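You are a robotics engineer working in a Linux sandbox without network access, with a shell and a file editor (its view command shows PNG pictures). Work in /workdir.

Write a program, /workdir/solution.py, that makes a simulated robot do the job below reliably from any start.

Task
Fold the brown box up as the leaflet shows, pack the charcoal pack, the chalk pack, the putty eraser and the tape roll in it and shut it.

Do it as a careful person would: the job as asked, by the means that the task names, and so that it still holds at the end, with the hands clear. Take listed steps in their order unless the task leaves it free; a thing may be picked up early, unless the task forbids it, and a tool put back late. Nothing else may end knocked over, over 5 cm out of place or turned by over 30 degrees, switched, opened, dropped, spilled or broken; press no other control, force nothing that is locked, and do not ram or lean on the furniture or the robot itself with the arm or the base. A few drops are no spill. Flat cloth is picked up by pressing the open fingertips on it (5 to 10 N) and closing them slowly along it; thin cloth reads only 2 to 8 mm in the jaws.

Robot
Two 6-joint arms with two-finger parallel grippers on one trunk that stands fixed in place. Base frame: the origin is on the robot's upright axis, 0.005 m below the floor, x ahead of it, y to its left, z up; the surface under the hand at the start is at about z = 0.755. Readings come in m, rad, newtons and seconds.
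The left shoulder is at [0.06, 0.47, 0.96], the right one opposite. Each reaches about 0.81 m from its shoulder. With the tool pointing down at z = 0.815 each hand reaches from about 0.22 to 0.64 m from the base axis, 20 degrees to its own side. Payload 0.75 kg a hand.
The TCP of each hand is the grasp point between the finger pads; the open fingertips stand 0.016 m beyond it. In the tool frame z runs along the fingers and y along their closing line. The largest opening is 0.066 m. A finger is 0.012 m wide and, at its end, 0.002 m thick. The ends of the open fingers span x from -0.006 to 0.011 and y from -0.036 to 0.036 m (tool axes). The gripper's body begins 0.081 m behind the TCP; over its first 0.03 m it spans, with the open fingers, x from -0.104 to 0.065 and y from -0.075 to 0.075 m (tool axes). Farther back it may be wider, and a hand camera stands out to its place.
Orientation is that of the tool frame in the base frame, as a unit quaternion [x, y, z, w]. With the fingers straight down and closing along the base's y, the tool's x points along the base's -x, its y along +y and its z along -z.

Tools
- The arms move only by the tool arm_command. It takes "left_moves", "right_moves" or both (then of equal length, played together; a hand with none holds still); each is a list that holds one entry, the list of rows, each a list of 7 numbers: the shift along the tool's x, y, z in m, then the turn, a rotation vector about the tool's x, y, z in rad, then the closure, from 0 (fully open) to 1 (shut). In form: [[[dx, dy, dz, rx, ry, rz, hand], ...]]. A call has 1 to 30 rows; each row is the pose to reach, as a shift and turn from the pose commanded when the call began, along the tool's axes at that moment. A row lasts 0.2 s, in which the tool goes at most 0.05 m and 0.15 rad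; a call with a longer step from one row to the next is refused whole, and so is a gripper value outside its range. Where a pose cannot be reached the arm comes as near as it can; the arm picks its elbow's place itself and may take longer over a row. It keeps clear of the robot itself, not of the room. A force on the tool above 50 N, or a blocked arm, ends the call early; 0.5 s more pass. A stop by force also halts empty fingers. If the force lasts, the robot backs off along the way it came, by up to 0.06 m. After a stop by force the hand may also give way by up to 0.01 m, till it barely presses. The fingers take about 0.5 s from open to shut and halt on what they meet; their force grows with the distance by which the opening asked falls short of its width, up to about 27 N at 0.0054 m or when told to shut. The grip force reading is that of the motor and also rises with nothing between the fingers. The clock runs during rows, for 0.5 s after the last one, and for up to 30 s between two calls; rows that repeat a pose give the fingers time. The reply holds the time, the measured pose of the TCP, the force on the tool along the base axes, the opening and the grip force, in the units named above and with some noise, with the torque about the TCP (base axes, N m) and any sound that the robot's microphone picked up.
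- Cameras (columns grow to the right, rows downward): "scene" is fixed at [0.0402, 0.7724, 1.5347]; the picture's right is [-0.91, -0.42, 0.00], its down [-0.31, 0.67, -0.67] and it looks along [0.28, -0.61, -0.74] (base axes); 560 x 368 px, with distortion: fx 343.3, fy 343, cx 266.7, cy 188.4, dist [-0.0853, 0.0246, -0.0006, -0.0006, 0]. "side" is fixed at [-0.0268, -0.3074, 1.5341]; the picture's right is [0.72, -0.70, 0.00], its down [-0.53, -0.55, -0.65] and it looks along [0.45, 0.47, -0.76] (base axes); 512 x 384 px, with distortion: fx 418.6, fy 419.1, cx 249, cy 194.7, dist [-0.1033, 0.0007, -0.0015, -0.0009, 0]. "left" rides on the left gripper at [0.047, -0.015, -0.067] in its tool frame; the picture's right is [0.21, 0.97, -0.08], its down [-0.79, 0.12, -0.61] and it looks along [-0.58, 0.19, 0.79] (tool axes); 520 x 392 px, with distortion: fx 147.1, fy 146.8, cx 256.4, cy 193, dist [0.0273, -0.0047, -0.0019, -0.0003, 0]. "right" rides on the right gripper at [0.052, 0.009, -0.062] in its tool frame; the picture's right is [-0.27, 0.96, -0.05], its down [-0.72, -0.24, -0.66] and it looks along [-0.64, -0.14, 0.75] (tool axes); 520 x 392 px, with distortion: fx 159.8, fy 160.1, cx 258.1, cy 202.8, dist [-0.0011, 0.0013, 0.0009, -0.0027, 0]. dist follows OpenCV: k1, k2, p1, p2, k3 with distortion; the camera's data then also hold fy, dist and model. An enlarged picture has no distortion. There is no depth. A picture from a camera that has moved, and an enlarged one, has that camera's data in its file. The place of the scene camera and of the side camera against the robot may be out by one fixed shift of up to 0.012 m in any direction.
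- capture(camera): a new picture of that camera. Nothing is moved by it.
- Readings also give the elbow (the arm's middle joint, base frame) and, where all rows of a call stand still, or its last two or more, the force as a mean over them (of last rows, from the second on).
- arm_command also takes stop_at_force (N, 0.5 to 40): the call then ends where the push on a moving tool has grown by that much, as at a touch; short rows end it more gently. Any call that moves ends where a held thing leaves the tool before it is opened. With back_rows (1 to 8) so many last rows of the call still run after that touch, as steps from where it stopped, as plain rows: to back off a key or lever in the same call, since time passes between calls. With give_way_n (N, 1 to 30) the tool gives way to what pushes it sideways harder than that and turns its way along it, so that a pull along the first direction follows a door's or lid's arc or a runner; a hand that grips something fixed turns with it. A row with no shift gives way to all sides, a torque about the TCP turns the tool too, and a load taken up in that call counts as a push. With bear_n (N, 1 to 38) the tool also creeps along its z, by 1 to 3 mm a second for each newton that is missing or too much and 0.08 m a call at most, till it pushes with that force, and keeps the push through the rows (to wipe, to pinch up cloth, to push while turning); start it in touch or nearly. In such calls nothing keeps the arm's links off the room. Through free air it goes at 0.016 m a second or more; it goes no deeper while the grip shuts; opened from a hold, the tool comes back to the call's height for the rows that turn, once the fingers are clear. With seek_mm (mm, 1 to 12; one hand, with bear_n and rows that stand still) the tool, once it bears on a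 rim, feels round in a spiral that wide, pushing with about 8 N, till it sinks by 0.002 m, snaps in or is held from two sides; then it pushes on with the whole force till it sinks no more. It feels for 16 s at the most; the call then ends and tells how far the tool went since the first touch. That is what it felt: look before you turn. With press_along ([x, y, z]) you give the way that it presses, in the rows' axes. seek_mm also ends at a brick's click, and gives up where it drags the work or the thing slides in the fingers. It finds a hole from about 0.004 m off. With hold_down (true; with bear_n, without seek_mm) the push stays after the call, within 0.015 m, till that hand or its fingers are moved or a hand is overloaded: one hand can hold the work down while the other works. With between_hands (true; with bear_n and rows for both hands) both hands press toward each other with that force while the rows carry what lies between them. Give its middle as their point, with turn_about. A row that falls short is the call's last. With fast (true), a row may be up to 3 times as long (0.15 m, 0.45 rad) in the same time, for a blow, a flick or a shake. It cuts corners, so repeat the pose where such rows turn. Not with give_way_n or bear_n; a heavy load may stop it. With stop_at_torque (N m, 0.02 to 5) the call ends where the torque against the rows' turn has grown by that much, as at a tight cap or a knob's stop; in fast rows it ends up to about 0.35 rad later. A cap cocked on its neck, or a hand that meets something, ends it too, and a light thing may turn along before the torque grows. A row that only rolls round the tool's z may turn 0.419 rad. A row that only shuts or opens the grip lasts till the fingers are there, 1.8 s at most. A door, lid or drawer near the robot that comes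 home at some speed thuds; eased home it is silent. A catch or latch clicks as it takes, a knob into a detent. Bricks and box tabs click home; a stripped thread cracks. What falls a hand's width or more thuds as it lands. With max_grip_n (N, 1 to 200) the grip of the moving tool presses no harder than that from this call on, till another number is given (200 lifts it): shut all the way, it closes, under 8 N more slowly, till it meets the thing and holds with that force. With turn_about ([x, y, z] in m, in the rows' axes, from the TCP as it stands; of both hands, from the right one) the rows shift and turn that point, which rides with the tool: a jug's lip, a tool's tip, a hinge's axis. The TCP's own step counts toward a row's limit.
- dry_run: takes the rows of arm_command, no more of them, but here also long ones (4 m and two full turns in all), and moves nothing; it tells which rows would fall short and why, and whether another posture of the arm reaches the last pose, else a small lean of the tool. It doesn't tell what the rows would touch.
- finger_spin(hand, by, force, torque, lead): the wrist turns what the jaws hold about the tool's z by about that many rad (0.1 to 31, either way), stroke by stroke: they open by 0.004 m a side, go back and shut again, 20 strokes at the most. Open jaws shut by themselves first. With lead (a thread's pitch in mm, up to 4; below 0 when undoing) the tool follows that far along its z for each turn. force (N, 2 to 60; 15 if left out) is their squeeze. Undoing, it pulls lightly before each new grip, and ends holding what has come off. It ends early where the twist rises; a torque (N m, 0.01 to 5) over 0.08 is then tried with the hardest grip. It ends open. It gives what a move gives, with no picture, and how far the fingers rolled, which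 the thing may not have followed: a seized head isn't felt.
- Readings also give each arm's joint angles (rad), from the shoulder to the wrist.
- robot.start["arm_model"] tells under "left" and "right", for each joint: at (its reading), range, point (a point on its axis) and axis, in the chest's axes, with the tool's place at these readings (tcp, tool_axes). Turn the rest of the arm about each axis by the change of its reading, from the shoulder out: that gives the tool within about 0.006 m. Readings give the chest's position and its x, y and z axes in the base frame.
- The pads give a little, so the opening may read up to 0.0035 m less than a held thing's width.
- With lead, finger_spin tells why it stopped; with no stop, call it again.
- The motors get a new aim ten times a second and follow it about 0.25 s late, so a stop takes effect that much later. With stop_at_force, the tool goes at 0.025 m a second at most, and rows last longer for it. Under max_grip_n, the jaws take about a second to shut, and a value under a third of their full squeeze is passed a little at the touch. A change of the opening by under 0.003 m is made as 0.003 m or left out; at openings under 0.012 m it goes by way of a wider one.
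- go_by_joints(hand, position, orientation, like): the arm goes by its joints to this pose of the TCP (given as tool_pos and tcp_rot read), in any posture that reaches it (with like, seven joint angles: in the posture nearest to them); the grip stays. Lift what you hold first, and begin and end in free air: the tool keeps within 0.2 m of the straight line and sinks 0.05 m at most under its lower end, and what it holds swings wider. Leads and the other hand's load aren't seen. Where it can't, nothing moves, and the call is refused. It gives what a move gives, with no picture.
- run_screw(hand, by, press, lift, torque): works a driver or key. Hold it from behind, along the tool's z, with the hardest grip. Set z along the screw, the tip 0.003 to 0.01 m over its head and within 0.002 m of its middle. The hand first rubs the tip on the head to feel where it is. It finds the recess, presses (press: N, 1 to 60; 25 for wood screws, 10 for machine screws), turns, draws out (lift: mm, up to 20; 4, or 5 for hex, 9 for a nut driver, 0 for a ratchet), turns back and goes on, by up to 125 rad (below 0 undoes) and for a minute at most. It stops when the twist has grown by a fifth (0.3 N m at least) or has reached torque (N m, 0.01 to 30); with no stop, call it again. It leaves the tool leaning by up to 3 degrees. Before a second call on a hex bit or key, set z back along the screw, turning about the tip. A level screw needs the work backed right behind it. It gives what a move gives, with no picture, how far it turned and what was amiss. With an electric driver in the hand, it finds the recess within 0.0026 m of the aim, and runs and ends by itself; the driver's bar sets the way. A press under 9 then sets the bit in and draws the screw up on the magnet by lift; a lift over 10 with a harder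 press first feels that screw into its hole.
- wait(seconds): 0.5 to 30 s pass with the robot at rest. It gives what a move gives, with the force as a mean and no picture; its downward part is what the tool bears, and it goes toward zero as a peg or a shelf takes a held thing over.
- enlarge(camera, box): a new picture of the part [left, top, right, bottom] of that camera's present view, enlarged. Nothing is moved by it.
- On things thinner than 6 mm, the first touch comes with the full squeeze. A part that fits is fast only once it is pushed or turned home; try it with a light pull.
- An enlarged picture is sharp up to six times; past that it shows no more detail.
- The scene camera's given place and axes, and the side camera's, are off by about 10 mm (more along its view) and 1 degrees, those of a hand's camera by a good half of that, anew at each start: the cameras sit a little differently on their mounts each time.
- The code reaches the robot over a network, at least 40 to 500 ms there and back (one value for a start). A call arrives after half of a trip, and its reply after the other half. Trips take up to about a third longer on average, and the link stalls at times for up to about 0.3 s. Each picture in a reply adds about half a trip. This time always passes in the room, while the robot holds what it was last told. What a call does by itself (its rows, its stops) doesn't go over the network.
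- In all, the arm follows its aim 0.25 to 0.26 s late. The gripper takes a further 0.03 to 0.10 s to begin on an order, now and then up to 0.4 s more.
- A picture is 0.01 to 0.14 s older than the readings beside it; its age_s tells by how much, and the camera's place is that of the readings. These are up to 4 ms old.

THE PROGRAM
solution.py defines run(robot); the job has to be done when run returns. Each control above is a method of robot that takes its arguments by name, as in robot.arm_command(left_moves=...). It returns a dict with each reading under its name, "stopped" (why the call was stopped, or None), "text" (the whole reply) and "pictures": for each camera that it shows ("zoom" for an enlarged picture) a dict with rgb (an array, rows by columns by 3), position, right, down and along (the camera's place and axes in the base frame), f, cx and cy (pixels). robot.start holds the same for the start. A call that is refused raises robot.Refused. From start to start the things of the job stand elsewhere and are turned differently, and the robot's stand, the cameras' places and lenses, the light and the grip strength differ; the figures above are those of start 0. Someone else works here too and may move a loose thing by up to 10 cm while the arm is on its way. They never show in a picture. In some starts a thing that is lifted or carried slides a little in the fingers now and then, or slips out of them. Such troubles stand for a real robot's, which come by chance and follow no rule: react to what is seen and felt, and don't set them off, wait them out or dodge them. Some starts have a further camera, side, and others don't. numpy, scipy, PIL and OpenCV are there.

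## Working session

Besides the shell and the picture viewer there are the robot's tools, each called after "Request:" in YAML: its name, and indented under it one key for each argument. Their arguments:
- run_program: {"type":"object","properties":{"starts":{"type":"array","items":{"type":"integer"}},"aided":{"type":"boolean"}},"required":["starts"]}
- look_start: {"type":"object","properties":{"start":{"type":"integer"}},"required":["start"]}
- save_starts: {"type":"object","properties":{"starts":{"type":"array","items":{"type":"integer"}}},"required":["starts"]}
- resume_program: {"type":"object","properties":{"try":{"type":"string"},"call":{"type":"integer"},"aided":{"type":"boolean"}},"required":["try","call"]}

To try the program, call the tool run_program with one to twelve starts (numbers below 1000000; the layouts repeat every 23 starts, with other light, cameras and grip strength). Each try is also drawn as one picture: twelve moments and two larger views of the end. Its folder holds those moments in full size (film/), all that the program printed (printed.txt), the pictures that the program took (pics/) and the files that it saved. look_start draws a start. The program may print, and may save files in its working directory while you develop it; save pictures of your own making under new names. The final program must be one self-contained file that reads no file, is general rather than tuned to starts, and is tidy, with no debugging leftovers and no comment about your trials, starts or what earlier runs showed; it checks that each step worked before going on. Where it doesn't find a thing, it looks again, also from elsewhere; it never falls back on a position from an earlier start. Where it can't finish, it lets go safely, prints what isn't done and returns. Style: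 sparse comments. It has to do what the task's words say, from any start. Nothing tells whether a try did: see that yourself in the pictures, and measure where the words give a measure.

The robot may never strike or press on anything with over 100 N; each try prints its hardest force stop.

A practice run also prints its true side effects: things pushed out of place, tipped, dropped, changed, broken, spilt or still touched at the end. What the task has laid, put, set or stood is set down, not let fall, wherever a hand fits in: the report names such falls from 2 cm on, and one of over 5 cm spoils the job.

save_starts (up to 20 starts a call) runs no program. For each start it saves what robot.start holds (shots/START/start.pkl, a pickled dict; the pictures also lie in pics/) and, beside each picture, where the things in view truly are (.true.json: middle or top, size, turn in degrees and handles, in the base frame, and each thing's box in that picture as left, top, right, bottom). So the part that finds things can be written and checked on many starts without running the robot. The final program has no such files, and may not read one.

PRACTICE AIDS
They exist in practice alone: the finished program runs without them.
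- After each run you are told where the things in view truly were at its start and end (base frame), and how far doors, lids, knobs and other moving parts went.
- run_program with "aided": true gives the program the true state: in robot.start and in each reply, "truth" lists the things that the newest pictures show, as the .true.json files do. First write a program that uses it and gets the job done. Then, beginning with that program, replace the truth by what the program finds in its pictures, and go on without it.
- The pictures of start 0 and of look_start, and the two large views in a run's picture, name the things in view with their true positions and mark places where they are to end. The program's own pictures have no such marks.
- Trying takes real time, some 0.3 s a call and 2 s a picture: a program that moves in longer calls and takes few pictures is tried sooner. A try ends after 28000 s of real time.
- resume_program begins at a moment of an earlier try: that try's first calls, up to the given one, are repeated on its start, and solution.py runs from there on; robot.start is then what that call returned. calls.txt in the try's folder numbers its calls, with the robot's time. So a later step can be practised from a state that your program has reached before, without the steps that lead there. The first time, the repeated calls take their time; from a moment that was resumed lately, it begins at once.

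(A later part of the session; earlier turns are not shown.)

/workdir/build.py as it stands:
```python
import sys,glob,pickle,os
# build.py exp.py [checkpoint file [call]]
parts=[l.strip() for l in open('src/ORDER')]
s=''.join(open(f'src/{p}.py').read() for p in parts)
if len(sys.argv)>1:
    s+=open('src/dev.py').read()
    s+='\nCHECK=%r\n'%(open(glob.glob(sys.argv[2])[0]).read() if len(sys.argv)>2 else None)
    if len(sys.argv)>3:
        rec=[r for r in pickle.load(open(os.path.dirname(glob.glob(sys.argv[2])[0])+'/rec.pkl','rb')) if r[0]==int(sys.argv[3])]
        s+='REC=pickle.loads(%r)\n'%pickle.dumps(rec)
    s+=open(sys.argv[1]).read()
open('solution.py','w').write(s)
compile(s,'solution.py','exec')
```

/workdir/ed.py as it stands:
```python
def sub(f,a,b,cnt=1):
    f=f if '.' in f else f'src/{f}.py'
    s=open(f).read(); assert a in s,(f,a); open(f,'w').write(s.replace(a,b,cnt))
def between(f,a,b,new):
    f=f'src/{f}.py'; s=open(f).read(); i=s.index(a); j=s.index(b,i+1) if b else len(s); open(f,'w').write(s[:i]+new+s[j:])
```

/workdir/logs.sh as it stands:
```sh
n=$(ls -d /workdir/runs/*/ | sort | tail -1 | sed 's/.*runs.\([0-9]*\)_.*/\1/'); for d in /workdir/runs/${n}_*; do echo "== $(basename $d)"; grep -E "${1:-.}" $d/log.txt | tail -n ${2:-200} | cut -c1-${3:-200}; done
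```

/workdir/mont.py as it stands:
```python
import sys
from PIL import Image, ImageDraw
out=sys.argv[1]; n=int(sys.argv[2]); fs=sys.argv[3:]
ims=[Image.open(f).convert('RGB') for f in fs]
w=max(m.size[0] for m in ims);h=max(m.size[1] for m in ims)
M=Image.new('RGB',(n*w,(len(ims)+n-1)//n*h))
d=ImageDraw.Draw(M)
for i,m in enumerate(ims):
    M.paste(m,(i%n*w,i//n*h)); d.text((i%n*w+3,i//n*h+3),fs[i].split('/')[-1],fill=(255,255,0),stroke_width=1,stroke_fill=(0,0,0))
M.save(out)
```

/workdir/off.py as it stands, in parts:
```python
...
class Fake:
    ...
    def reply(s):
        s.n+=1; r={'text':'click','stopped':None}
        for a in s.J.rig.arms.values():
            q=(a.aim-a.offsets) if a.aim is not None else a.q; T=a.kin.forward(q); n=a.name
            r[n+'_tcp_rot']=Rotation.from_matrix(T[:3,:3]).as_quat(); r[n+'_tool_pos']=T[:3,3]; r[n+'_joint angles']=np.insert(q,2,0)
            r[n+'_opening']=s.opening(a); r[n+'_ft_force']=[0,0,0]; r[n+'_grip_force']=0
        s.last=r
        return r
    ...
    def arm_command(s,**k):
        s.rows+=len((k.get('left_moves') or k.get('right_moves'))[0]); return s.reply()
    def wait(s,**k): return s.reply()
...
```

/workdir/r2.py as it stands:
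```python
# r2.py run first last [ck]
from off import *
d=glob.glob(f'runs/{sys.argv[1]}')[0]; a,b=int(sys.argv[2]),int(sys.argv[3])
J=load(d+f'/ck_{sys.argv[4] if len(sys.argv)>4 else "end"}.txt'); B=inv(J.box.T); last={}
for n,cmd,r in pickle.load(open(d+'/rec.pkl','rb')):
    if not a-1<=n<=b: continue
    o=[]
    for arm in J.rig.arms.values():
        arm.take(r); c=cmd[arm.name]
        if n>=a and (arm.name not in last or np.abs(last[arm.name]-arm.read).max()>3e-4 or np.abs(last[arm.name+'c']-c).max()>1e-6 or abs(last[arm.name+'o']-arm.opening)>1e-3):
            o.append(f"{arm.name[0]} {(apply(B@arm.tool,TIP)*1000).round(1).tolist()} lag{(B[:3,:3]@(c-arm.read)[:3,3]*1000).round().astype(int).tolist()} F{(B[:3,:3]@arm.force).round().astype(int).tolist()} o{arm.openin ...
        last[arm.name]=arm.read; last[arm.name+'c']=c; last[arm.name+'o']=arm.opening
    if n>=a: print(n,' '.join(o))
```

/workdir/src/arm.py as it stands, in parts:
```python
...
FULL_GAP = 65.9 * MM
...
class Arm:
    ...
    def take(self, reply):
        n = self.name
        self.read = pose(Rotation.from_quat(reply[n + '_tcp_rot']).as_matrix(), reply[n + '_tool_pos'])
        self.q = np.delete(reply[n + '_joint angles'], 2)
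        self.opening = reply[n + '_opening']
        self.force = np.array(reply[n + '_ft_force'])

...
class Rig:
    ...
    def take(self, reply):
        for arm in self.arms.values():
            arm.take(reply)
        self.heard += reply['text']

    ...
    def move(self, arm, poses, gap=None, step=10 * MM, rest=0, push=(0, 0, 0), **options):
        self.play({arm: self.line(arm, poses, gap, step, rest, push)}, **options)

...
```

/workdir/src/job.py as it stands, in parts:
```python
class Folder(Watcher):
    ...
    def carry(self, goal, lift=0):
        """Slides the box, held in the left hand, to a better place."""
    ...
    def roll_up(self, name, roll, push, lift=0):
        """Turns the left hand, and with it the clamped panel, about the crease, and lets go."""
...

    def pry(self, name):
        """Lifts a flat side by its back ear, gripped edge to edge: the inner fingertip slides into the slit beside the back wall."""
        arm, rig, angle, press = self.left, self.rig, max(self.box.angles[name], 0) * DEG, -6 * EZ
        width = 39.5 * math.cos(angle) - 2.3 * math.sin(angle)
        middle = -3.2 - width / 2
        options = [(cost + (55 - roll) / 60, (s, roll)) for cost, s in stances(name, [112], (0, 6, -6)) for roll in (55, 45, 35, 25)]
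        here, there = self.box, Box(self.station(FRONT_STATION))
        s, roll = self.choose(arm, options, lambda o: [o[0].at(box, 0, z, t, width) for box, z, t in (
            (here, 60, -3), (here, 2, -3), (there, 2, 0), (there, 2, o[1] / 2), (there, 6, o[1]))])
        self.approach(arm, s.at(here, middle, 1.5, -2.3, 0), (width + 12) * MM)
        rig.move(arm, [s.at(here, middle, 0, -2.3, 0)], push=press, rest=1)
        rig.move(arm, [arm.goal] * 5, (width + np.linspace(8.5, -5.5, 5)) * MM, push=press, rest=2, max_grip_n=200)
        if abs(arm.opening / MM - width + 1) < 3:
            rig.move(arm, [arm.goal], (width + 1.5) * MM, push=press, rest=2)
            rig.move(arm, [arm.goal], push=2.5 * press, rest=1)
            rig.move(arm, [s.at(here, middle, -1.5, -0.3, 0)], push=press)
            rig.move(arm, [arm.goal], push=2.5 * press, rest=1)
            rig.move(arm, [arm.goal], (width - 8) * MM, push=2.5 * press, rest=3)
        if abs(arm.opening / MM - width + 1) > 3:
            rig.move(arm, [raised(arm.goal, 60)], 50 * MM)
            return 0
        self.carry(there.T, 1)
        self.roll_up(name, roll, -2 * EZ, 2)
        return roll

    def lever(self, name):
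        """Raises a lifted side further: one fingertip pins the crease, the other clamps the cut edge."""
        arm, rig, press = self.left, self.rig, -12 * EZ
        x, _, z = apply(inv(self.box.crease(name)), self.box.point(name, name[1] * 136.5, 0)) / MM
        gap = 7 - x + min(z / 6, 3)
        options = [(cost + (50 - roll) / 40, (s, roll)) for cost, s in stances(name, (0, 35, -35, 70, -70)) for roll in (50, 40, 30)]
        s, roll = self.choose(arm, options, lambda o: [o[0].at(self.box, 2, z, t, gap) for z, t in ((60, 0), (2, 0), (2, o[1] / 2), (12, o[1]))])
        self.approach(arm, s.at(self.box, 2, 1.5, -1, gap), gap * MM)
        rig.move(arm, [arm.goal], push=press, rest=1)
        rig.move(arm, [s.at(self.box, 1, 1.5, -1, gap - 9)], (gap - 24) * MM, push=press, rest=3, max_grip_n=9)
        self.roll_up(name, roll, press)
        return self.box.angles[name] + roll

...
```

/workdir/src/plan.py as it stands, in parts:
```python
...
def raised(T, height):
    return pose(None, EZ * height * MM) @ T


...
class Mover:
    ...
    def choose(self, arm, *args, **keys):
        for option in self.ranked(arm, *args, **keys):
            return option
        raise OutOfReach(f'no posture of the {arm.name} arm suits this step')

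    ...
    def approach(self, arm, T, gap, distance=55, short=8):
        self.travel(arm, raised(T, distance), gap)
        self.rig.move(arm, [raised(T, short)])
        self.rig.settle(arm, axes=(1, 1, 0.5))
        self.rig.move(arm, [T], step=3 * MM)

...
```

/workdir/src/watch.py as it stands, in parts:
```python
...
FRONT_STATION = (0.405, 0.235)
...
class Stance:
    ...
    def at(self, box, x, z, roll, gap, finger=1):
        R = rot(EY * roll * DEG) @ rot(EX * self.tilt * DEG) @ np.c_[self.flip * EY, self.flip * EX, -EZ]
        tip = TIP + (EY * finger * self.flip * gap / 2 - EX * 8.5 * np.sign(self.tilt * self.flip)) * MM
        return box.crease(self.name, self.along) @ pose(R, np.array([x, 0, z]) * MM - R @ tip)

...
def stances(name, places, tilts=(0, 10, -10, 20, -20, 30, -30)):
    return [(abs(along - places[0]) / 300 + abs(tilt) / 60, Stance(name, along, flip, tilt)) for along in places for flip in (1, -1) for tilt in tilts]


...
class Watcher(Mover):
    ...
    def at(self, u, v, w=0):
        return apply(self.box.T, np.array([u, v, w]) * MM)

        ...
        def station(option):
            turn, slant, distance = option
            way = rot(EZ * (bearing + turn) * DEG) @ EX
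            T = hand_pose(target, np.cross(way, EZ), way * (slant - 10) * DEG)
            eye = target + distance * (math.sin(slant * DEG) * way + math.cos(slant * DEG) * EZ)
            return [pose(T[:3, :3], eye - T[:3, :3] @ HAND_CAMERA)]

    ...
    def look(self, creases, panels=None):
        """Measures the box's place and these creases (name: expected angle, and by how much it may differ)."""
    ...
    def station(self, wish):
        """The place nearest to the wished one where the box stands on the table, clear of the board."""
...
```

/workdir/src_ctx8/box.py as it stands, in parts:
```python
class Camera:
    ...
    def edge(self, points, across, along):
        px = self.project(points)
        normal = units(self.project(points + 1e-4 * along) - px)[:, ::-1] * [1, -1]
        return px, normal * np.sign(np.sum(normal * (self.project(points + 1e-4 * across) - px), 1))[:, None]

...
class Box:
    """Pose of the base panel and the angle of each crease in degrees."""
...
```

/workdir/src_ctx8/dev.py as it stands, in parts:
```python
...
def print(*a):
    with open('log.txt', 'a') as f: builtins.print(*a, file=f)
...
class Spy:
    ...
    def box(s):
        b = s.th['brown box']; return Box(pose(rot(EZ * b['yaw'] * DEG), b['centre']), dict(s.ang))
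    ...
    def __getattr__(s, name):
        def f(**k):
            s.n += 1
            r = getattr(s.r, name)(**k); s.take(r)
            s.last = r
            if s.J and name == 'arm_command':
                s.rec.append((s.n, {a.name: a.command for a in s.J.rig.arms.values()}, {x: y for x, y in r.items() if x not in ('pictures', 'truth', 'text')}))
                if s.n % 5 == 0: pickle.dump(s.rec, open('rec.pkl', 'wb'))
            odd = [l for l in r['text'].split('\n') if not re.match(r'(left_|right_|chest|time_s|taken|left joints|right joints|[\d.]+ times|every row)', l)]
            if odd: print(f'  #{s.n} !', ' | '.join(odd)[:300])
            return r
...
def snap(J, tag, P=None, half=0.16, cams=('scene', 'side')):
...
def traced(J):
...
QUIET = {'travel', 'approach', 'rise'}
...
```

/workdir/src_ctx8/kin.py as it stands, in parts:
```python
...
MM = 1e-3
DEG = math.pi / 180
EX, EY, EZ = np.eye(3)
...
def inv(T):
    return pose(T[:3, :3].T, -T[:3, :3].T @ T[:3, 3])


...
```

```bash
cd /workdir && PYTHONPATH=. python3 - <<'E'
s=open('off.py').read()
s=s.replace("""        s.rows+=len(""","""        for a in s.J.rig.arms.values():
            if a.name+'_moves' in k: a.gap=(1-k[a.name+'_moves'][0][-1][6])*FULL_GAP
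        s.rows+=len(""")
open('off.py','w').write(s)
E
for s in 2 3 4 6; do echo $s; sed '/CHECKPOINT 02/q' runs/064_start$s/log.txt | grep -E 'LOOK.*s[-+]=' | sed -E 's/^(#[0-9]+).* (s[-+]=-?[0-9]+)\(.*/\1 \2/' | tr '\n' ' '; echo; done; python3 r2.py 064_start6 100 135 00 | cut -c1-70 | grep -v 'o6[56]'
```

```text
2
#134 s-=0 #146 s-=1 #160 s-=1 #175 s-=1 #187 s-=1 #212 s-=28 #229 s-=43 #249 s-=79 #261 s+=1 #283 s+=0 #298 s+=1 #310 s+=1 #323 s+=1 #347 s+=29 #364 s+=43 #381 s+=82 
3
#117 s-=0 #143 s-=0 #155 s-=1 #169 s-=1 #193 s-=21 #211 s-=38 #230 s-=47 #248 s-=81 #268 s+=0 #283 s+=0 #303 s+=-0 #322 s+=0 #340 s+=0 #359 s+=0 #378 s+=0 #398 s+=0 #418 s+=0 #436 s+=0 #453 s+=0 #477 s+=7 #489 s+=7 #513 s+=25 #531 s+=40 #549 s+=82 
4
#144 s-=22 #163 s-=39 #181 s-=60 #200 s-=81 #222 s+=22 #238 s+=39 #256 s+=55 #273 s+=82 
6
#142 s+=-0 #172 s+=-0 #202 s+=0 #221 s+=0 #238 s+=-0 #255 s+=-0 #272 s+=-0 #289 s+=0 #307 s+=-0 #325 s+=-0 #343 s+=0 #361 s+=-0 #372 s+=-0 #391 s+=-0 #413 s+=21 #431 s+=38 #450 s+=58 #468 s+=82 #487 s-=0 #508 s-=21 #524 s-=38 #541 s-=58 #558 s-=81 
100 l [70.8,122.2,6.3] lag[1,0,3] F[2,-5,6] o0.0 g22
101 l [70.7,122.6,3.8] lag[1,0,4] F[0,-2,6] o0.0 g23
102 l [70.8,122.3,1.9] lag[1,0,3] F[1,-2,6] o0.0 g22
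103 l [71.6,121.6,1.5] lag[0,1,1] F[4,-6,11] o0.0 g23
104 l [72.1,120.7,1.7] lag[0,1,-2] F[2,-2,14] o0.0 g23
105 l [70.4,123.1,45.4] lag[1,0,-48] F[-2,3,-10] o0.0 g23
106 l [-80.5,123.6,54.7] lag[160,-8,14] F[5,-17,-5] o0.0 g23
107 l [-81.1,124.3,16.5] lag[1,-5,52] F[2,-4,6] o0.0 g22
108 l [-78.8,124.0,14.7] lag[-3,0,0] F[-5,13,5] o0.0 g22
109 l [-80.3,123.6,14.3] lag[4,-6,4] F[4,-15,-8] o0.0 g22
110 l [-81.5,124.4,8.6] lag[2,-7,21] F[-1,0,6] o0.0 g22
111 l [-81.6,123.9,6.9] lag[0,0,2] F[2,-3,7] o0.0 g23
112 l [-81.5,123.7,4.4] lag[0,0,2] F[1,-2,6] o0.0 g23
113 l [-81.5,123.4,1.9] lag[0,0,2] F[1,-3,6] o0.0 g23
114 l [-81.4,122.8,1.5] lag[0,1,0] F[0,-1,11] o0.0 g23
115 l [-81.1,121.1,1.7] lag[0,3,-3] F[1,-2,17] o0.0 g23
116 l [-81.7,124.4,46.0] lag[0,0,-50] F[-1,3,-10] o0.0 g23
124 l [114.1,120.9,58.3] lag[-125,-88,98] F[-13,15,0] o51.9 g0
125 l [114.9,122.2,10.9] lag[4,-4,52] F[2,-4,5] o51.9 g0
126 l [113.5,119.6,10.3] lag[3,2,1] F[-11,17,3] o51.9 g0
127 l [115.3,121.0,9.8] lag[1,-7,5] F[10,-12,-3] o51.9 g0
128 l [114.8,121.4,2.1] lag[4,-4,21] F[3,-2,5] o51.9 g0
129 l [115.3,121.1,0.8] lag[2,-1,2] F[2,-3,13] o52.1 g1
130 l [115.6,120.9,1.1] lag[0,2,-4] F[-2,1,12] o37.2 g8
131 l [115.7,121.1,1.3] lag[-1,1,-4] F[2,-3,2] o41.2 g0
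132 l [115.9,121.1,0.9] lag[-1,1,-4] F[6,-9,17] o41.4 g1
133 l [115.7,120.6,1.8] lag[-2,5,-11] F[11,-15,3] o41.4 g0
134 l [115.6,120.5,1.5] lag[1,-5,11] F[0,1,19] o40.9 g0
135 l [114.9,119.8,1.5] lag[-5,4,-13] F[6,-6,20] o33.4 g4
```

```bash
cd /workdir && PYTHONPATH=. python3 - <<'E'
from ed import *
between('job',"    def pry(self, name):","    def lever(self",'''    def pry(self, name):
        """Lifts a flat side by its back ear, gripped edge to edge. With the outer fingertip against the ear, the inner one is over the slit."""
        arm, rig, angle = self.left, self.rig, max(self.box.angles[name], 0) * DEG
        gap = 40.2 * math.cos(angle) - 2.3 * math.sin(angle) + self.chance.uniform(-0.5, 0.3)
        options = [(cost + (55 - roll) / 60, (s, roll)) for cost, s in stances(name, [112], (0, 6, -6)) for roll in (55, 45, 35, 25)]
        here, there = self.box, Box(self.station(FRONT_STATION))
        s, roll = self.choose(arm, options, lambda o: [o[0].at(box, 0, z, t, gap) for box, z, t in (
            (here, 60, -3), (here, 2, -3), (there, 2, 0), (there, 2, o[1] / 2), (there, 6, o[1]))])
        self.approach(arm, s.at(here, 0.5, 1.5, -2.6, gap), (gap + 16) * MM)
        rig.move(arm, [arm.goal], push=-4 * EZ, rest=1)
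        rig.move(arm, [arm.goal], gap * MM, rest=3, max_grip_n=200)
        rig.move(arm, [s.at(here, 3, -1.5, 0, gap)], step=1 * MM, push=-4 * EZ)
        rig.move(arm, [arm.goal], push=-11 * EZ, rest=1)
        rig.move(arm, [arm.goal], (gap - 9) * MM, push=-11 * EZ, rest=3)
        if abs(arm.opening / MM - gap + 2) > 2.5:
            rig.move(arm, [raised(arm.goal, 60)], 50 * MM)
            return 0
        self.carry(there.T, 1)
        self.roll_up(name, roll, -2 * EZ, 2)
        return roll

''')
sub('dev',"""            s.n += 1
""","""            s.n += 1
            if s.rec and s.rec[-1][0] == s.n - 1: s.rec[-1][1].update({a.name: a.command for a in s.J.rig.arms.values()})
""")
E
cat > src/e1.py <<'E'
def experiment(J,rig,L,R,spy):
    traced(J); QUIET.update({'press_on','park','view_from','roll_up','carry'})
    for s in ORDER:
      name=('side',s)
      for i in range(2):
        r=J.pry(name); J.look({name:(0.5*r,14)})
        if J.box.angles[name]>12: break
ORDER=(1,-1)
E
grep 'CHECKPOINT 0[06]' runs/064_start*/log.txt; python3 build.py src/e1.py runs/064_start6/ck_00.txt
```

```text
runs/064_start2/log.txt:CHECKPOINT 00 call 122
runs/064_start2/log.txt:CHECKPOINT 06 call 487
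runs/064_start3/log.txt:CHECKPOINT 00 call 92
runs/064_start3/log.txt:CHECKPOINT 06 call 646
runs/064_start4/log.txt:CHECKPOINT 00 call 121
runs/064_start4/log.txt:CHECKPOINT 06 call 366
runs/064_start6/log.txt:CHECKPOINT 00 call 123
runs/064_start6/log.txt:CHECKPOINT 06 call 645
```

Request:
resume_program:
  try: "064_start6"
  call: 123
  aided: true

```text
start 6: the program ran to its end; ended at 282 s after 41 calls; force stops 0; side effects: none; picture: runs/065_start6/film.png
truly, at the start (base frame, m): brown box middle [0.417, 0.099, 0.752], turned 24.0 degrees; charcoal pack middle [0.599, -0.155, 0.767], turned 78.0 degrees; brown box inside top [0.416, 0.101, 0.754], turned 24.0 degrees; chalk pack middle [0.49, -0.16, 0.768], turned 119.0 degrees; putty eraser middle [0.409, -0.18, 0.768], turned 42.0 degrees; tape roll middle [0.334, -0.19, 0.768], turned -109.0 degrees; brown box left side middle [0.313, 0.053, 0.752], turned to 0.0 degrees (shut 90.0, open 0.0); brown box left back ear middle [0.265, 0.161, 0.752], turned to 0.0 degrees (shut 90.0, open 0.0); brown box back wall middle [0.368, 0.208, 0.752], turned to -0.0 degrees (shut 90.0, open 0.0); brown box left front ear middle [0.363, -0.059, 0.752], turned to -0.0 degrees (shut 90.0, open 0.0); brown box front wall middle [0.466, -0.01, 0.752], turned to -0.0 degrees (shut 90.0, open 0.0); brown box right side middle [0.521, 0.146, 0.752], turned to 0.0 degrees (shut 90.0, open 0.0); brown box left lid wing middle [0.225, 0.272, 0.752], turned to 0.0 degrees (shut 90.0, open 0.0); brown box right back ear middle [0.472, 0.254, 0.752], turned to 0.0 degrees (shut 90.0, open 0.0); brown box lid middle [0.322, 0.312, 0.752], turned to -0.0 degrees (shut 90.0, open 0.0); brown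 box wall top middle [0.476, -0.033, 0.752], turned to -0.0 degrees (shut 90.0, open 0.0)
truly, at the end (base frame, m): brown box middle [0.424, 0.235, 0.753], turned 0.0 degrees; charcoal pack middle [0.599, -0.155, 0.767], turned 78.0 degrees; brown box inside top [0.424, 0.237, 0.754], turned 0.0 degrees; chalk pack middle [0.49, -0.16, 0.768], turned 119.0 degrees; putty eraser middle [0.409, -0.18, 0.768], turned 42.0 degrees; tape roll middle [0.334, -0.19, 0.768], turned -109.0 degrees; brown box left side middle [0.313, 0.234, 0.763], turned to 27.1 degrees (shut 90.0, open 0.0); brown box left back ear middle [0.312, 0.353, 0.763], turned to -0.9 degrees (shut 90.0, open 0.0); brown box left front ear middle [0.314, 0.113, 0.763], turned to 0.2 degrees (shut 90.0, open 0.0); brown box back wall middle [0.424, 0.355, 0.753], turned to -0.4 degrees (shut 90.0, open 0.0); brown box front wall middle [0.425, 0.116, 0.753], turned to 0.2 degrees (shut 90.0, open 0.0); brown box left lid wing middle [0.318, 0.471, 0.753], turned to 0.2 degrees (shut 90.0, open 0.0); brown box wall top middle [0.425, 0.09, 0.753], turned to -0.0 degrees (shut 90.0, open 0.0); brown box inner wall middle [0.426, 0.065, 0.753], turned to 0.0 degrees (shut 90.0, open 0.0); brown box right side middle [0.537, 0.236, 0.761], turned to 21.1 degrees (shut 90.0, open 0.0); brown box lid middle [0.423, 0.469, 0.752], turned to 0.3 degrees (shut 90.0, open 0.0)
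truly, parts that move: brown box left side turns from 90 (shut) to 0 (open) degrees: 0 at the start, 0 to 54.2 on the way, 27.1 at the end; brown box left back ear turns from 90 (shut) to 0 (open) degrees: 0 at the start, -1.5 to 1.3 on the way, -0.9 at the end; brown box back wall turns from 90 (shut) to 0 (open) degrees: -0 at the start, -1.1 to -0 on the way, -0.4 at the end; brown box left front ear turns from 90 (shut) to 0 (open) degrees: -0 at the start, -0 to 0.2 on the way, 0.2 at the end; brown box front wall turns from 90 (shut) to 0 (open) degrees: -0 at the start, -0 to 0.2 on the way, 0.2 at the end; brown box right side turns from 90 (shut) to 0 (open) degrees: 0 at the start, 0 to 44 on the way, 21.1 at the end; brown box left lid wing turns from 90 (shut) to 0 (open) degrees: 0 at the start, 0 to 0.2 on the way, 0.2 at the end; brown box right back ear turns from 90 (shut) to 0 (open) degrees: 0 at the start, -2.5 to 1.6 on the way, -0.7 at the end
```

```bash
cd /workdir && ./logs.sh . 60 130; python3 build.py src/e1.py runs/064_start3/ck_00.txt
```

```text
== 065_start6
#128 pry:9 l e[1,1,1] g0 [110.3,119.8,0.7] F[9,-11,9] o56.7 box [424,99,753] 25 t0 
#129 pry:10 l e[1,0,0] g0 [110.0,120.3,1.8] F[4,-4,-6] o40.5 box [421,97,753] 25 t0 
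#130 pry:11 l e[-1,0,0] g0 [109.6,120.5,-0.4] F[14,-16,-3] o40.3 box [420,97,753] 25 t0 
#131 pry:12 l e[-1,0,0] g0 [109.6,120.3,-0.8] F[6,-6,16] o40.3 box [420,97,753] 25 t0 
#132 pry:13 l e[0,0,0] g28 [108.5,120.3,-1.1] F[8,-8,15] o38.2 box [419,96,753] 25 t0 
#143 LOOK [390,239] -1 d[1,0] a0.89 s+=21(-1)
#148 pry:9 l e[0,-2,1] g0 [-110.9,122.0,0.6] F[5,-3,9] o56.1 box [395,239,752] -1 t0 s+=21
#149 pry:10 l e[0,-2,1] g0 [-110.4,122.1,1.0] F[1,0,-2] o39.9 box [399,237,753] -2 t0 
#150 pry:11 l e[1,-1,0] g0 [-109.8,121.6,-1.0] F[-13,5,8] o39.7 box [400,237,753] -2 t0 
#151 pry:12 l e[1,-1,0] g0 [-109.9,121.6,-1.1] F[-9,2,14] o39.7 box [400,237,753] -2 t0 
#152 pry:13 l e[1,-1,0] g29 [-109.3,121.6,-1.1] F[-5,0,12] o38.4 box [400,237,752] -2 t0 
#164 LOOK [419,236] 0 d[0,0] a0.94 s-=27(-1)
CHECKPOINT end call 164
```

```bash
cd /workdir && sed -n '/CHECKPOINT 05/,/CHECKPOINT 07/p' runs/064_start3/log.txt | cut -c1-230 | grep -v 'stops so far: [0-9], the hardest at [0-9]* N$' ; grep 'force on the tool' runs/064_start3/log.txt | cut -c1-330; python3 r2.py 064_start3 647 680 06 | cut -c1-150
```

```text
CHECKPOINT 05 call 630
#646 LOOK [407,232] 1 d[0,0] a0.79 front=48(-1) top=8(+0) inner=57(+2)
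CHECKPOINT 06 call 646
  #661 ! stopped in row 2 (right hand): the held thing left the tool; the commanded pose is now the measured one
  #670 ! stops so far: 1, the hardest at 56 N | stopped in row 3 (right hand): the force on the tool passed its limit at 56 N (the readings are from after the stop); the commanded pose is now the measured one
#670 TROUBLE 7 stopped in row 3 (right hand): the force on the tool passed its limit at 56 N (the readings are from after the stop); the commanded pose is now the measured one @ lock_front:1587 pinch_front:1570 move:456
  #672 ! stops so far: 2, the hardest at 56 N | stopped in row 3 (right hand): the force on the tool passed its limit at 53 N (the readings are from after the stop); the commanded pose is now the measured one
  #673 ! stops so far: 3, the hardest at 57 N | stopped in row 4 (right hand): the force on the tool passed its limit at 57 N (the readings are from after the stop); the commanded pose is now the measured one
  #677 ! stops so far: 4, the hardest at 88 N | stopped in row 3 (right hand): the force on the tool passed its limit at 88 N (the readings are from after the stop); the commanded pose is now the measured one
  #679 ! stops so far: 5, the hardest at 88 N | stopped in row 3 (right hand): the force on the tool passed its limit at 50 N (the readings are from after the stop); the commanded pose is now the measured one
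  #680 ! stops so far: 6, the hardest at 88 N | stopped in row 4 (right hand): the force on the tool passed its limit at 71 N (the readings are from after the stop); the commanded pose is now the measured one
#693 LOOK [407,236] 3 d[1,0] a0.77 front=52(+2) top=12(-12) inner=77(+10)
#738 LOOK [406,234] 3 d[0,0] a0.83 front=89(-0) top=88(-5) inner=91(+2)
CHECKPOINT 07 call 738
  #670 ! stops so far: 1, the hardest at 56 N | stopped in row 3 (right hand): the force on the tool passed its limit at 56 N (the readings are from after the stop); the commanded pose is now the measured one
#670 TROUBLE 7 stopped in row 3 (right hand): the force on the tool passed its limit at 56 N (the readings are from after the stop); the commanded pose is now the measured one @ lock_front:1587 pinch_front:1570 move:456
  #672 ! stops so far: 2, the hardest at 56 N | stopped in row 3 (right hand): the force on the tool passed its limit at 53 N (the readings are from after the stop); the commanded pose is now the measured one
  #673 ! stops so far: 3, the hardest at 57 N | stopped in row 4 (right hand): the force on the tool passed its limit at 57 N (the readings are from after the stop); the commanded pose is now the measured one
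  #677 ! stops so far: 4, the hardest at 88 N | stopped in row 3 (right hand): the force on the tool passed its limit at 88 N (the readings are from after the stop); the commanded pose is now the measured one
  #679 ! stops so far: 5, the hardest at 88 N | stopped in row 3 (right hand): the force on the tool passed its limit at 50 N (the readings are from after the stop); the commanded pose is now the measured one
  #680 ! stops so far: 6, the hardest at 88 N | stopped in row 4 (right hand): the force on the tool passed its limit at 71 N (the readings are from after the stop); the commanded pose is now the measured one
647 l [-147.0,70.1,335.1] lag[134,-161,-144] F[9,-9,6] o66.0 g0 r [-148.3,-534.6,334.5] lag[-4,-2,8] F[10,9,5] o66.0 g0
648 l [-20.2,41.6,56.1] lag[-130,32,285] F[2,-2,6] o0.0 g10
649 l [-20.5,41.0,8.6] lag[1,1,48] F[3,-2,6] o0.0 g10
650 l [-20.3,39.2,8.9] lag[1,2,1] F[-11,8,2] o0.0 g10 r [-148.3,-534.7,334.4] lag[-4,-2,8] F[10,8,6] o66.0 g0
651 l [-20.5,41.0,9.6] lag[5,-5,3] F[5,-4,-8] o0.0 g10
652 l [-20.6,40.5,9.8] lag[8,-3,15] F[-10,7,4] o0.0 g10
653 l [-19.9,38.7,1.7] lag[5,-3,12] F[4,-1,7] o0.0 g10
654 l [-19.8,38.8,1.8] lag[0,0,0] F[8,-4,21] o0.0 g11
655 l [-20.0,38.9,1.7] lag[-9,6,-11] F[7,-4,23] o0.0 g10 r [-73.4,-151.5,78.4] lag[-50,-372,280] F[-7,-14,7] o66.0 g0
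656 r [-64.1,-102.3,42.1] lag[-6,-44,42] F[-6,-15,9] o66.0 g0
657 l [-19.9,39.2,1.7] lag[-9,5,-11] F[7,-3,22] o0.0 g10 r [-68.0,-83.4,45.9] lag[5,-14,5] F[1,2,4] o47.1 g1
658 l [-20.2,39.1,1.6] lag[-9,5,-11] F[7,-3,20] o0.0 g11 r [-68.0,-85.1,29.6] lag[-3,-2,15] F[2,4,12] o36.4 g10
659 r [-68.1,-85.6,29.2] lag[3,-6,-12] F[-1,2,10] o35.5 g9
660 l [-20.7,37.8,1.6] lag[-8,7,-11] F[6,-5,22] o0.0 g11 r [-68.2,-86.6,27.6] lag[0,-8,-17] F[4,9,9] o35.2 g7
661 l [-21.3,36.1,1.2] lag[-8,8,-10] F[1,-3,2] o0.0 g10 r [-68.7,-90.2,21.7] lag[-2,-8,-17] F[-4,-4,2] o33.4 g3
662 l [-21.3,36.4,1.4] lag[4,-3,8] F[8,-8,24] o0.0 g10 r [-68.7,-90.4,20.2] lag[3,6,23] F[9,15,10] o35.2 g7
663 l [-19.2,38.9,71.1] lag[-10,6,-80] F[-1,-1,-10] o0.0 g11 r [-69.0,-90.4,20.1] lag[-4,-10,-23] F[9,13,11] o35.2 g7
664 l [72.3,-84.3,77.3] lag[-87,115,13] F[-18,14,0] o41.1 g0 r [-68.9,-90.6,20.0] lag[-5,-10,-23] F[2,4,13] o35.5 g8
665 l [72.7,-85.7,43.6] lag[2,-4,43] F[5,-3,5] o41.1 g0
666 l [71.8,-86.3,32.1] lag[1,-2,16] F[3,-3,6] o41.1 g0
667 l [71.7,-91.3,21.6] lag[1,3,16] F[-16,13,6] o28.3 g1 r [-68.8,-91.0,19.8] lag[-5,-10,-22] F[1,5,13] o34.7 g6
668 l [72.3,-92.2,19.7] lag[4,-5,6] F[4,-5,11] o22.8 g8 r [-68.6,-91.4,19.8] lag[-5,-9,-22] F[3,4,12] o34.7 g6
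669 l [72.4,-91.9,19.5] lag[1,3,-2] F[10,-10,12] o22.5 g7 r [-69.6,-92.2,15.9] lag[-4,-9,-19] F[-3,-3,-11] o46.4 g2
670 l [71.8,-92.5,18.7] lag[1,4,-1] F[10,-8,0] o21.5 g7 r [-70.6,-93.1,16.1] lag[14,16,57] F[-6,-1,-6] o45.1 g0
671 l [72.3,-92.4,18.6] lag[4,-4,16] F[-5,4,0] o21.5 g7 r [-71.1,-88.0,22.0] lag[4,1,15] F[10,28,-21] o60.4 g0
672 l [72.3,-92.7,18.8] lag[4,-4,16] F[-5,3,0] o21.3 g8 r [-71.4,-88.1,22.1] lag[6,2,30] F[-5,1,-7] o60.9 g0
673 l [72.3,-92.9,18.9] lag[5,-4,16] F[-2,1,-1] o21.3 g7 r [-71.8,-87.2,22.1] lag[4,4,20] F[-1,4,-6] o61.9 g1
674 l [72.4,-91.0,16.8] lag[5,-6,18] F[-2,1,6] o37.9 g1 r [-71.7,-88.0,21.1] lag[3,6,22] F[-4,0,-2] o59.2 g1
675 l [72.5,-91.4,68.2] lag[3,0,-46] F[0,1,-10] o39.1 g4 r [-71.9,-88.0,21.1] lag[3,6,22] F[-3,-1,-3] o59.2 g0
676 l [68.4,-93.5,100.8] lag[10,-3,2] F[-1,-1,-11] o37.9 g3 r [-71.9,-87.7,21.4] lag[3,6,22] F[-2,1,-4] o59.8 g2
677 l [69.2,-93.0,104.0] lag[8,-2,34] F[-10,8,-3] o37.4 g2 r [-72.3,-86.1,23.3] lag[4,5,20] F[-2,2,-2] o65.3 g0
678 l [68.8,-93.0,104.0] lag[3,-2,16] F[-9,7,-2] o37.4 g1 r [-72.5,-85.9,23.3] lag[3,6,21] F[8,21,-19] o65.3 g0
679 l [67.4,-94.1,103.6] lag[5,-1,16] F[-5,3,-2] o37.4 g2 r [-73.0,-86.3,23.2] lag[5,7,37] F[-5,0,-6] o65.3 g0
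680 l [66.9,-94.2,103.6] lag[3,-2,16] F[-1,0,-1] o37.4 g2 r [-70.5,-84.0,36.7] lag[1,3,8] F[1,0,5] o65.8 g0
```

```bash
cd /workdir && cat > src/e1.py <<'E'
def experiment(J,rig,L,R,spy):
    rig.take(spy.start)
    for a in (L,R): print(a.name, a.q.round(2).tolist(), (inv(J.box.T)@a.tool)[:3,:3].T.round(2).tolist())
    snap(J,'x',J.at(-60,-120,60),0.2,('scene','side','right','left'))
E
python3 build.py src/e1.py runs/064_start3/ck_06.txt
```

```text
(no output)
```

Request:
resume_program:
  try: "064_start3"
  call: 678
  aided: true

```text
start 3: the program ran to its end; ended at 1421 s after 4 calls; force stops 4, the hardest at 88 N; side effects: kit box front is still touched; kit box inner is still touched; kit box left side is still touched; white table is still touched; picture: runs/066_start3/film.png
truly, at the start (base frame, m): brown box middle [0.51, 0.186, 0.755], turned -5.0 degrees; charcoal pack middle [0.556, -0.102, 0.769], turned -97.0 degrees; brown box inside top [0.511, 0.187, 0.756], turned -5.0 degrees; chalk pack middle [0.482, -0.124, 0.77], turned -99.0 degrees; putty eraser middle [0.417, -0.101, 0.769], turned -161.0 degrees; tape roll middle [0.329, -0.13, 0.77], turned 32.0 degrees; narrow green board middle [0.458, -0.114, 0.757], turned -83.0 degrees; red drape middle [0.437, -0.332, 0.772], its own corners [[0.405, -0.315, 0.754], [0.357, -0.383, 0.77], [0.509, -0.391, 0.754], [0.461, -0.243, 0.754]], 29% lying open; brown box inner wall middle [0.495, 0.016, 0.755], turned to 0.0 degrees (shut 90.0, open 0.0); brown box wall top middle [0.497, 0.041, 0.755], turned to -0.0 degrees (shut 90.0, open 0.0); brown box left front ear middle [0.386, 0.075, 0.755], turned to -0.0 degrees (shut 90.0, open 0.0); brown box front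 wall middle [0.5, 0.067, 0.755], turned to -0.0 degrees (shut 90.0, open 0.0); wooden tray middle [0.634, -0.342, 0.765], turned -92.0 degrees; brown box left side middle [0.397, 0.196, 0.755], turned to 0.0 degrees (shut 90.0, open 0.0); brown box right front ear middle [0.613, 0.054, 0.755], turned to -0.0 degrees (shut 90.0, open 0.0); brown box left back ear middle [0.408, 0.314, 0.755], turned to 0.0 degrees (shut 90.0, open 0.0)
truly, at the end (base frame, m): brown box middle [0.413, 0.22, 0.808], turned 2.0 degrees; charcoal pack middle [0.556, -0.102, 0.769], turned -97.0 degrees; brown box inside top [0.413, 0.222, 0.809], turned 2.0 degrees; chalk pack middle [0.482, -0.124, 0.77], turned -99.0 degrees; putty eraser middle [0.417, -0.101, 0.769], turned -161.0 degrees; tape roll middle [0.329, -0.13, 0.77], turned 32.0 degrees; brown box right front ear middle [0.467, 0.131, 0.862], turned to 89.4 degrees (shut 90.0, open 0.0); brown box left front ear middle [0.344, 0.126, 0.819], turned to 89.4 degrees (shut 90.0, open 0.0); brown box inner wall middle [0.402, 0.144, 0.85], turned to 115.8 degrees (shut 90.0, open 0.0); brown box front wall middle [0.407, 0.125, 0.839], turned to 88.6 degrees (shut 90.0, open 0.0); brown box wall top middle [0.398, 0.128, 0.863], turned to 16.2 degrees (shut 90.0, open 0.0); brown box left side middle [0.318, 0.218, 0.798], turned to 84.8 degrees (shut 90.0, open 0.0); brown box right side middle [0.494, 0.225, 0.86], turned to 84.8 degrees (shut 90.0, open 0.0); brown box left back ear middle [0.317, 0.336, 0.786], turned to -1.0 degrees (shut 90.0, open 0.0); brown box right back ear middle [0.494, 0.344, 0.849], turned to -1.1 degrees (shut 90.0, open 0.0); brown box back wall middle [0.412, 0.339, 0.798], turned to 2.6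 degrees (shut 90.0, open 0.0)
truly, parts that move: brown box inner wall turns from 90 (shut) to 0 (open) degrees: 0 at the start, 0 to 128.8 on the way, 115.8 at the end; brown box wall top turns from 90 (shut) to 0 (open) degrees: -0 at the start, -0.1 to 25.3 on the way, 16.2 at the end; brown box left front ear turns from 90 (shut) to 0 (open) degrees: -0 at the start, -2.7 to 145.4 on the way, 89.4 at the end; brown box front wall turns from 90 (shut) to 0 (open) degrees: -0 at the start, -3.2 to 90.5 on the way, 88.6 at the end; brown box left side turns from 90 (shut) to 0 (open) degrees: 0 at the start, 0 to 136.7 on the way, 84.8 at the end; brown box right front ear turns from 90 (shut) to 0 (open) degrees: -0 at the start, -4.7 to 146.6 on the way, 89.4 at the end; brown box left back ear turns from 90 (shut) to 0 (open) degrees: 0 at the start, -2.7 to 1 on the way, -1 at the end; brown box back wall turns from 90 (shut) to 0 (open) degrees: -0 at the start, -1.5 to 2.6 on the way, 2.6 at the end
```

```bash
cd /workdir && ./logs.sh . 60 170; ls runs/066_start3/*.png; python3 mont.py v/m.png 2 runs/066_start3/s*.png
```

```text
== 066_start3
left [0.66, 0.74, 1.06, -0.0, 1.41, 0.62] [[-1.0, 0.01, 0.01], [0.01, 1.0, 0.02], [-0.01, 0.02, -1.0]]
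right [1.12, 0.92, 1.25, 0.84, 0.22, 0.28] [[-0.98, 0.05, -0.17], [-0.08, 0.69, 0.72], [0.16, 0.72, -0.68]]
CHECKPOINT end call 650
runs/066_start3/film.png
runs/066_start3/s647_x_scene.png
runs/066_start3/s648_x_side.png
runs/066_start3/s649_x_right.png
runs/066_start3/s650_x_left.png
```

View /workdir/v/m.png

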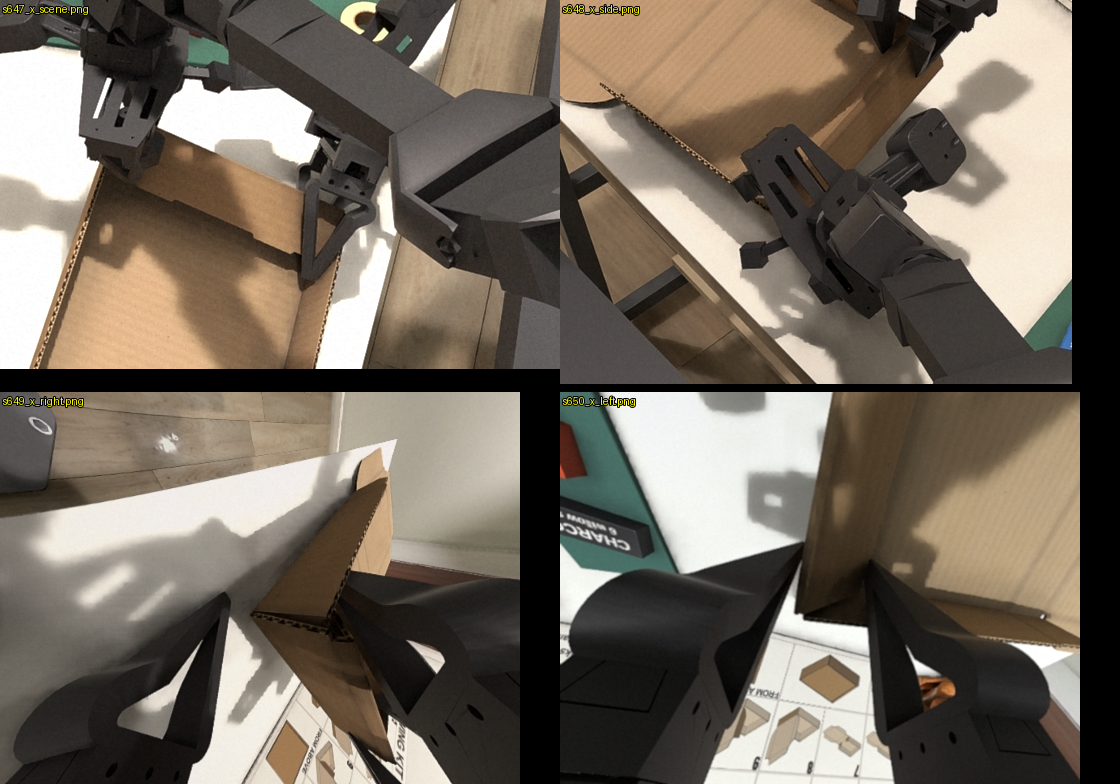

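```bash
cd /workdir && wc -l src/*.py && cat src/main.py && ls runs | tail -12
```

```text
   221 src/arm.py
   179 src/box.py
   195 src/dev.py
     4 src/e1.py
     3 src/e2.py
     3 src/e3.py
   425 src/job.py
   102 src/kin.py
    69 src/main.py
   169 src/pack.py
   197 src/plan.py
   228 src/see.py
    71 src/shut.py
   145 src/things.py
   201 src/watch.py
  2212 total


class Job(Closer):
    def steps(self):
        """Each step of the leaflet: its name, how it is done, and the creases that it leaves in doubt if it fails."""
        yield 'finding the box', self.survey, None
        first = -1 if self.at(-114, 112)[0] > 0.315 else 1
        for name in (('side', first), ('side', -first)):
            yield 'raising the sides', partial(self.raise_side, name), {name: 25}
        for name in (('front ear', -1), ('front ear', 1)):
            yield 'turning the front ears in', partial(self.turn_ear, name), {name: 35}
        yield 'raising the front wall', self.raise_front, {'front': 20, 'top': 5}
        yield 'folding the inner wall over', self.crease_inner, {'front': 8, 'top': 5, 'inner': 25}
        yield 'locking the front wall', self.lock_front, {'front': 8, 'top': 12, 'inner': 12}
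        for name in (('back ear', -1), ('back ear', 1)):
            yield 'turning the back ears in', partial(self.turn_ear, name), {name: 35}
        yield 'raising the back wall', self.raise_back, {'back': 14}
        for step, name in product((self.start_wing, self.fold_wing), (('wing', -1), ('wing', 1))):
            yield 'folding the lid wings in', partial(step, name), {'back': 5, name: 25}
        yield 'folding the flap in', self.fold_flap, {'back': 5, 'flap': 25}
        for count in range(1, len(KINDS) + 1):
            yield 'packing the things', partial(self.pack, count), {}
        yield 'shutting the lid', self.shut, {'back': 15, 'lid': 20, 'flap': 12}

    def set_down(self, arm):
        while arm.opening > 10 * MM and arm.error()[2] > -6 * MM and apply(arm.goal, arm.load)[:, 2].min() > self.table:
            self.rise(arm, -6)
        arm.load = np.zeros((0, 3))

    def stand_back(self):
        for arm in (self.right, self.left):
            arm.relax()
            if arm.tool[2, 3] > self.table + 0.28:
                continue
            with suppress(Trouble):
                if len(arm.load):
                    self.set_down(arm)
                self.rig.move(arm, [arm.goal], min(arm.opening + 16 * MM, FULL_GAP) if arm.opening > 1 * MM else 0, rest=3, max_grip_n=22)
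                self.rig.move(arm, [backed(raised(arm.goal, 8), 45)], step=5 * MM)
            with suppress(Trouble):
                arm.relax()
                self.rise(arm, 40)
            arm.relax()
        self.park(self.right)
        self.park(self.left)

    def persist(self, step, doubts, tries=4):
        for attempt in range(tries):
            try:
                if attempt:
                    self.stand_back()
                if attempt and doubts is not None:
                    self.look({name: (self.box.angles[name], spread) for name, spread in doubts.items()})
                return step()
            except (Trouble, self.rig.robot.Refused):
                if attempt == tries - 1:
                    raise


def run(robot):
    job, task = Job(robot), 'starting'
    try:
        job.wake()
        for task, step, doubts in job.steps():
            job.persist(step, doubts)
    except (Trouble, robot.Refused) as trouble:
        print(f'Not done: {task} and the steps after it ({trouble}).')
    with suppress(Trouble, robot.Refused):
        job.stand_back()
058_start6
059_start1
060_start6
061_start6
062_start1
063_start1
064_start2
064_start3
064_start4
064_start6
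065_start6
066_start3
```

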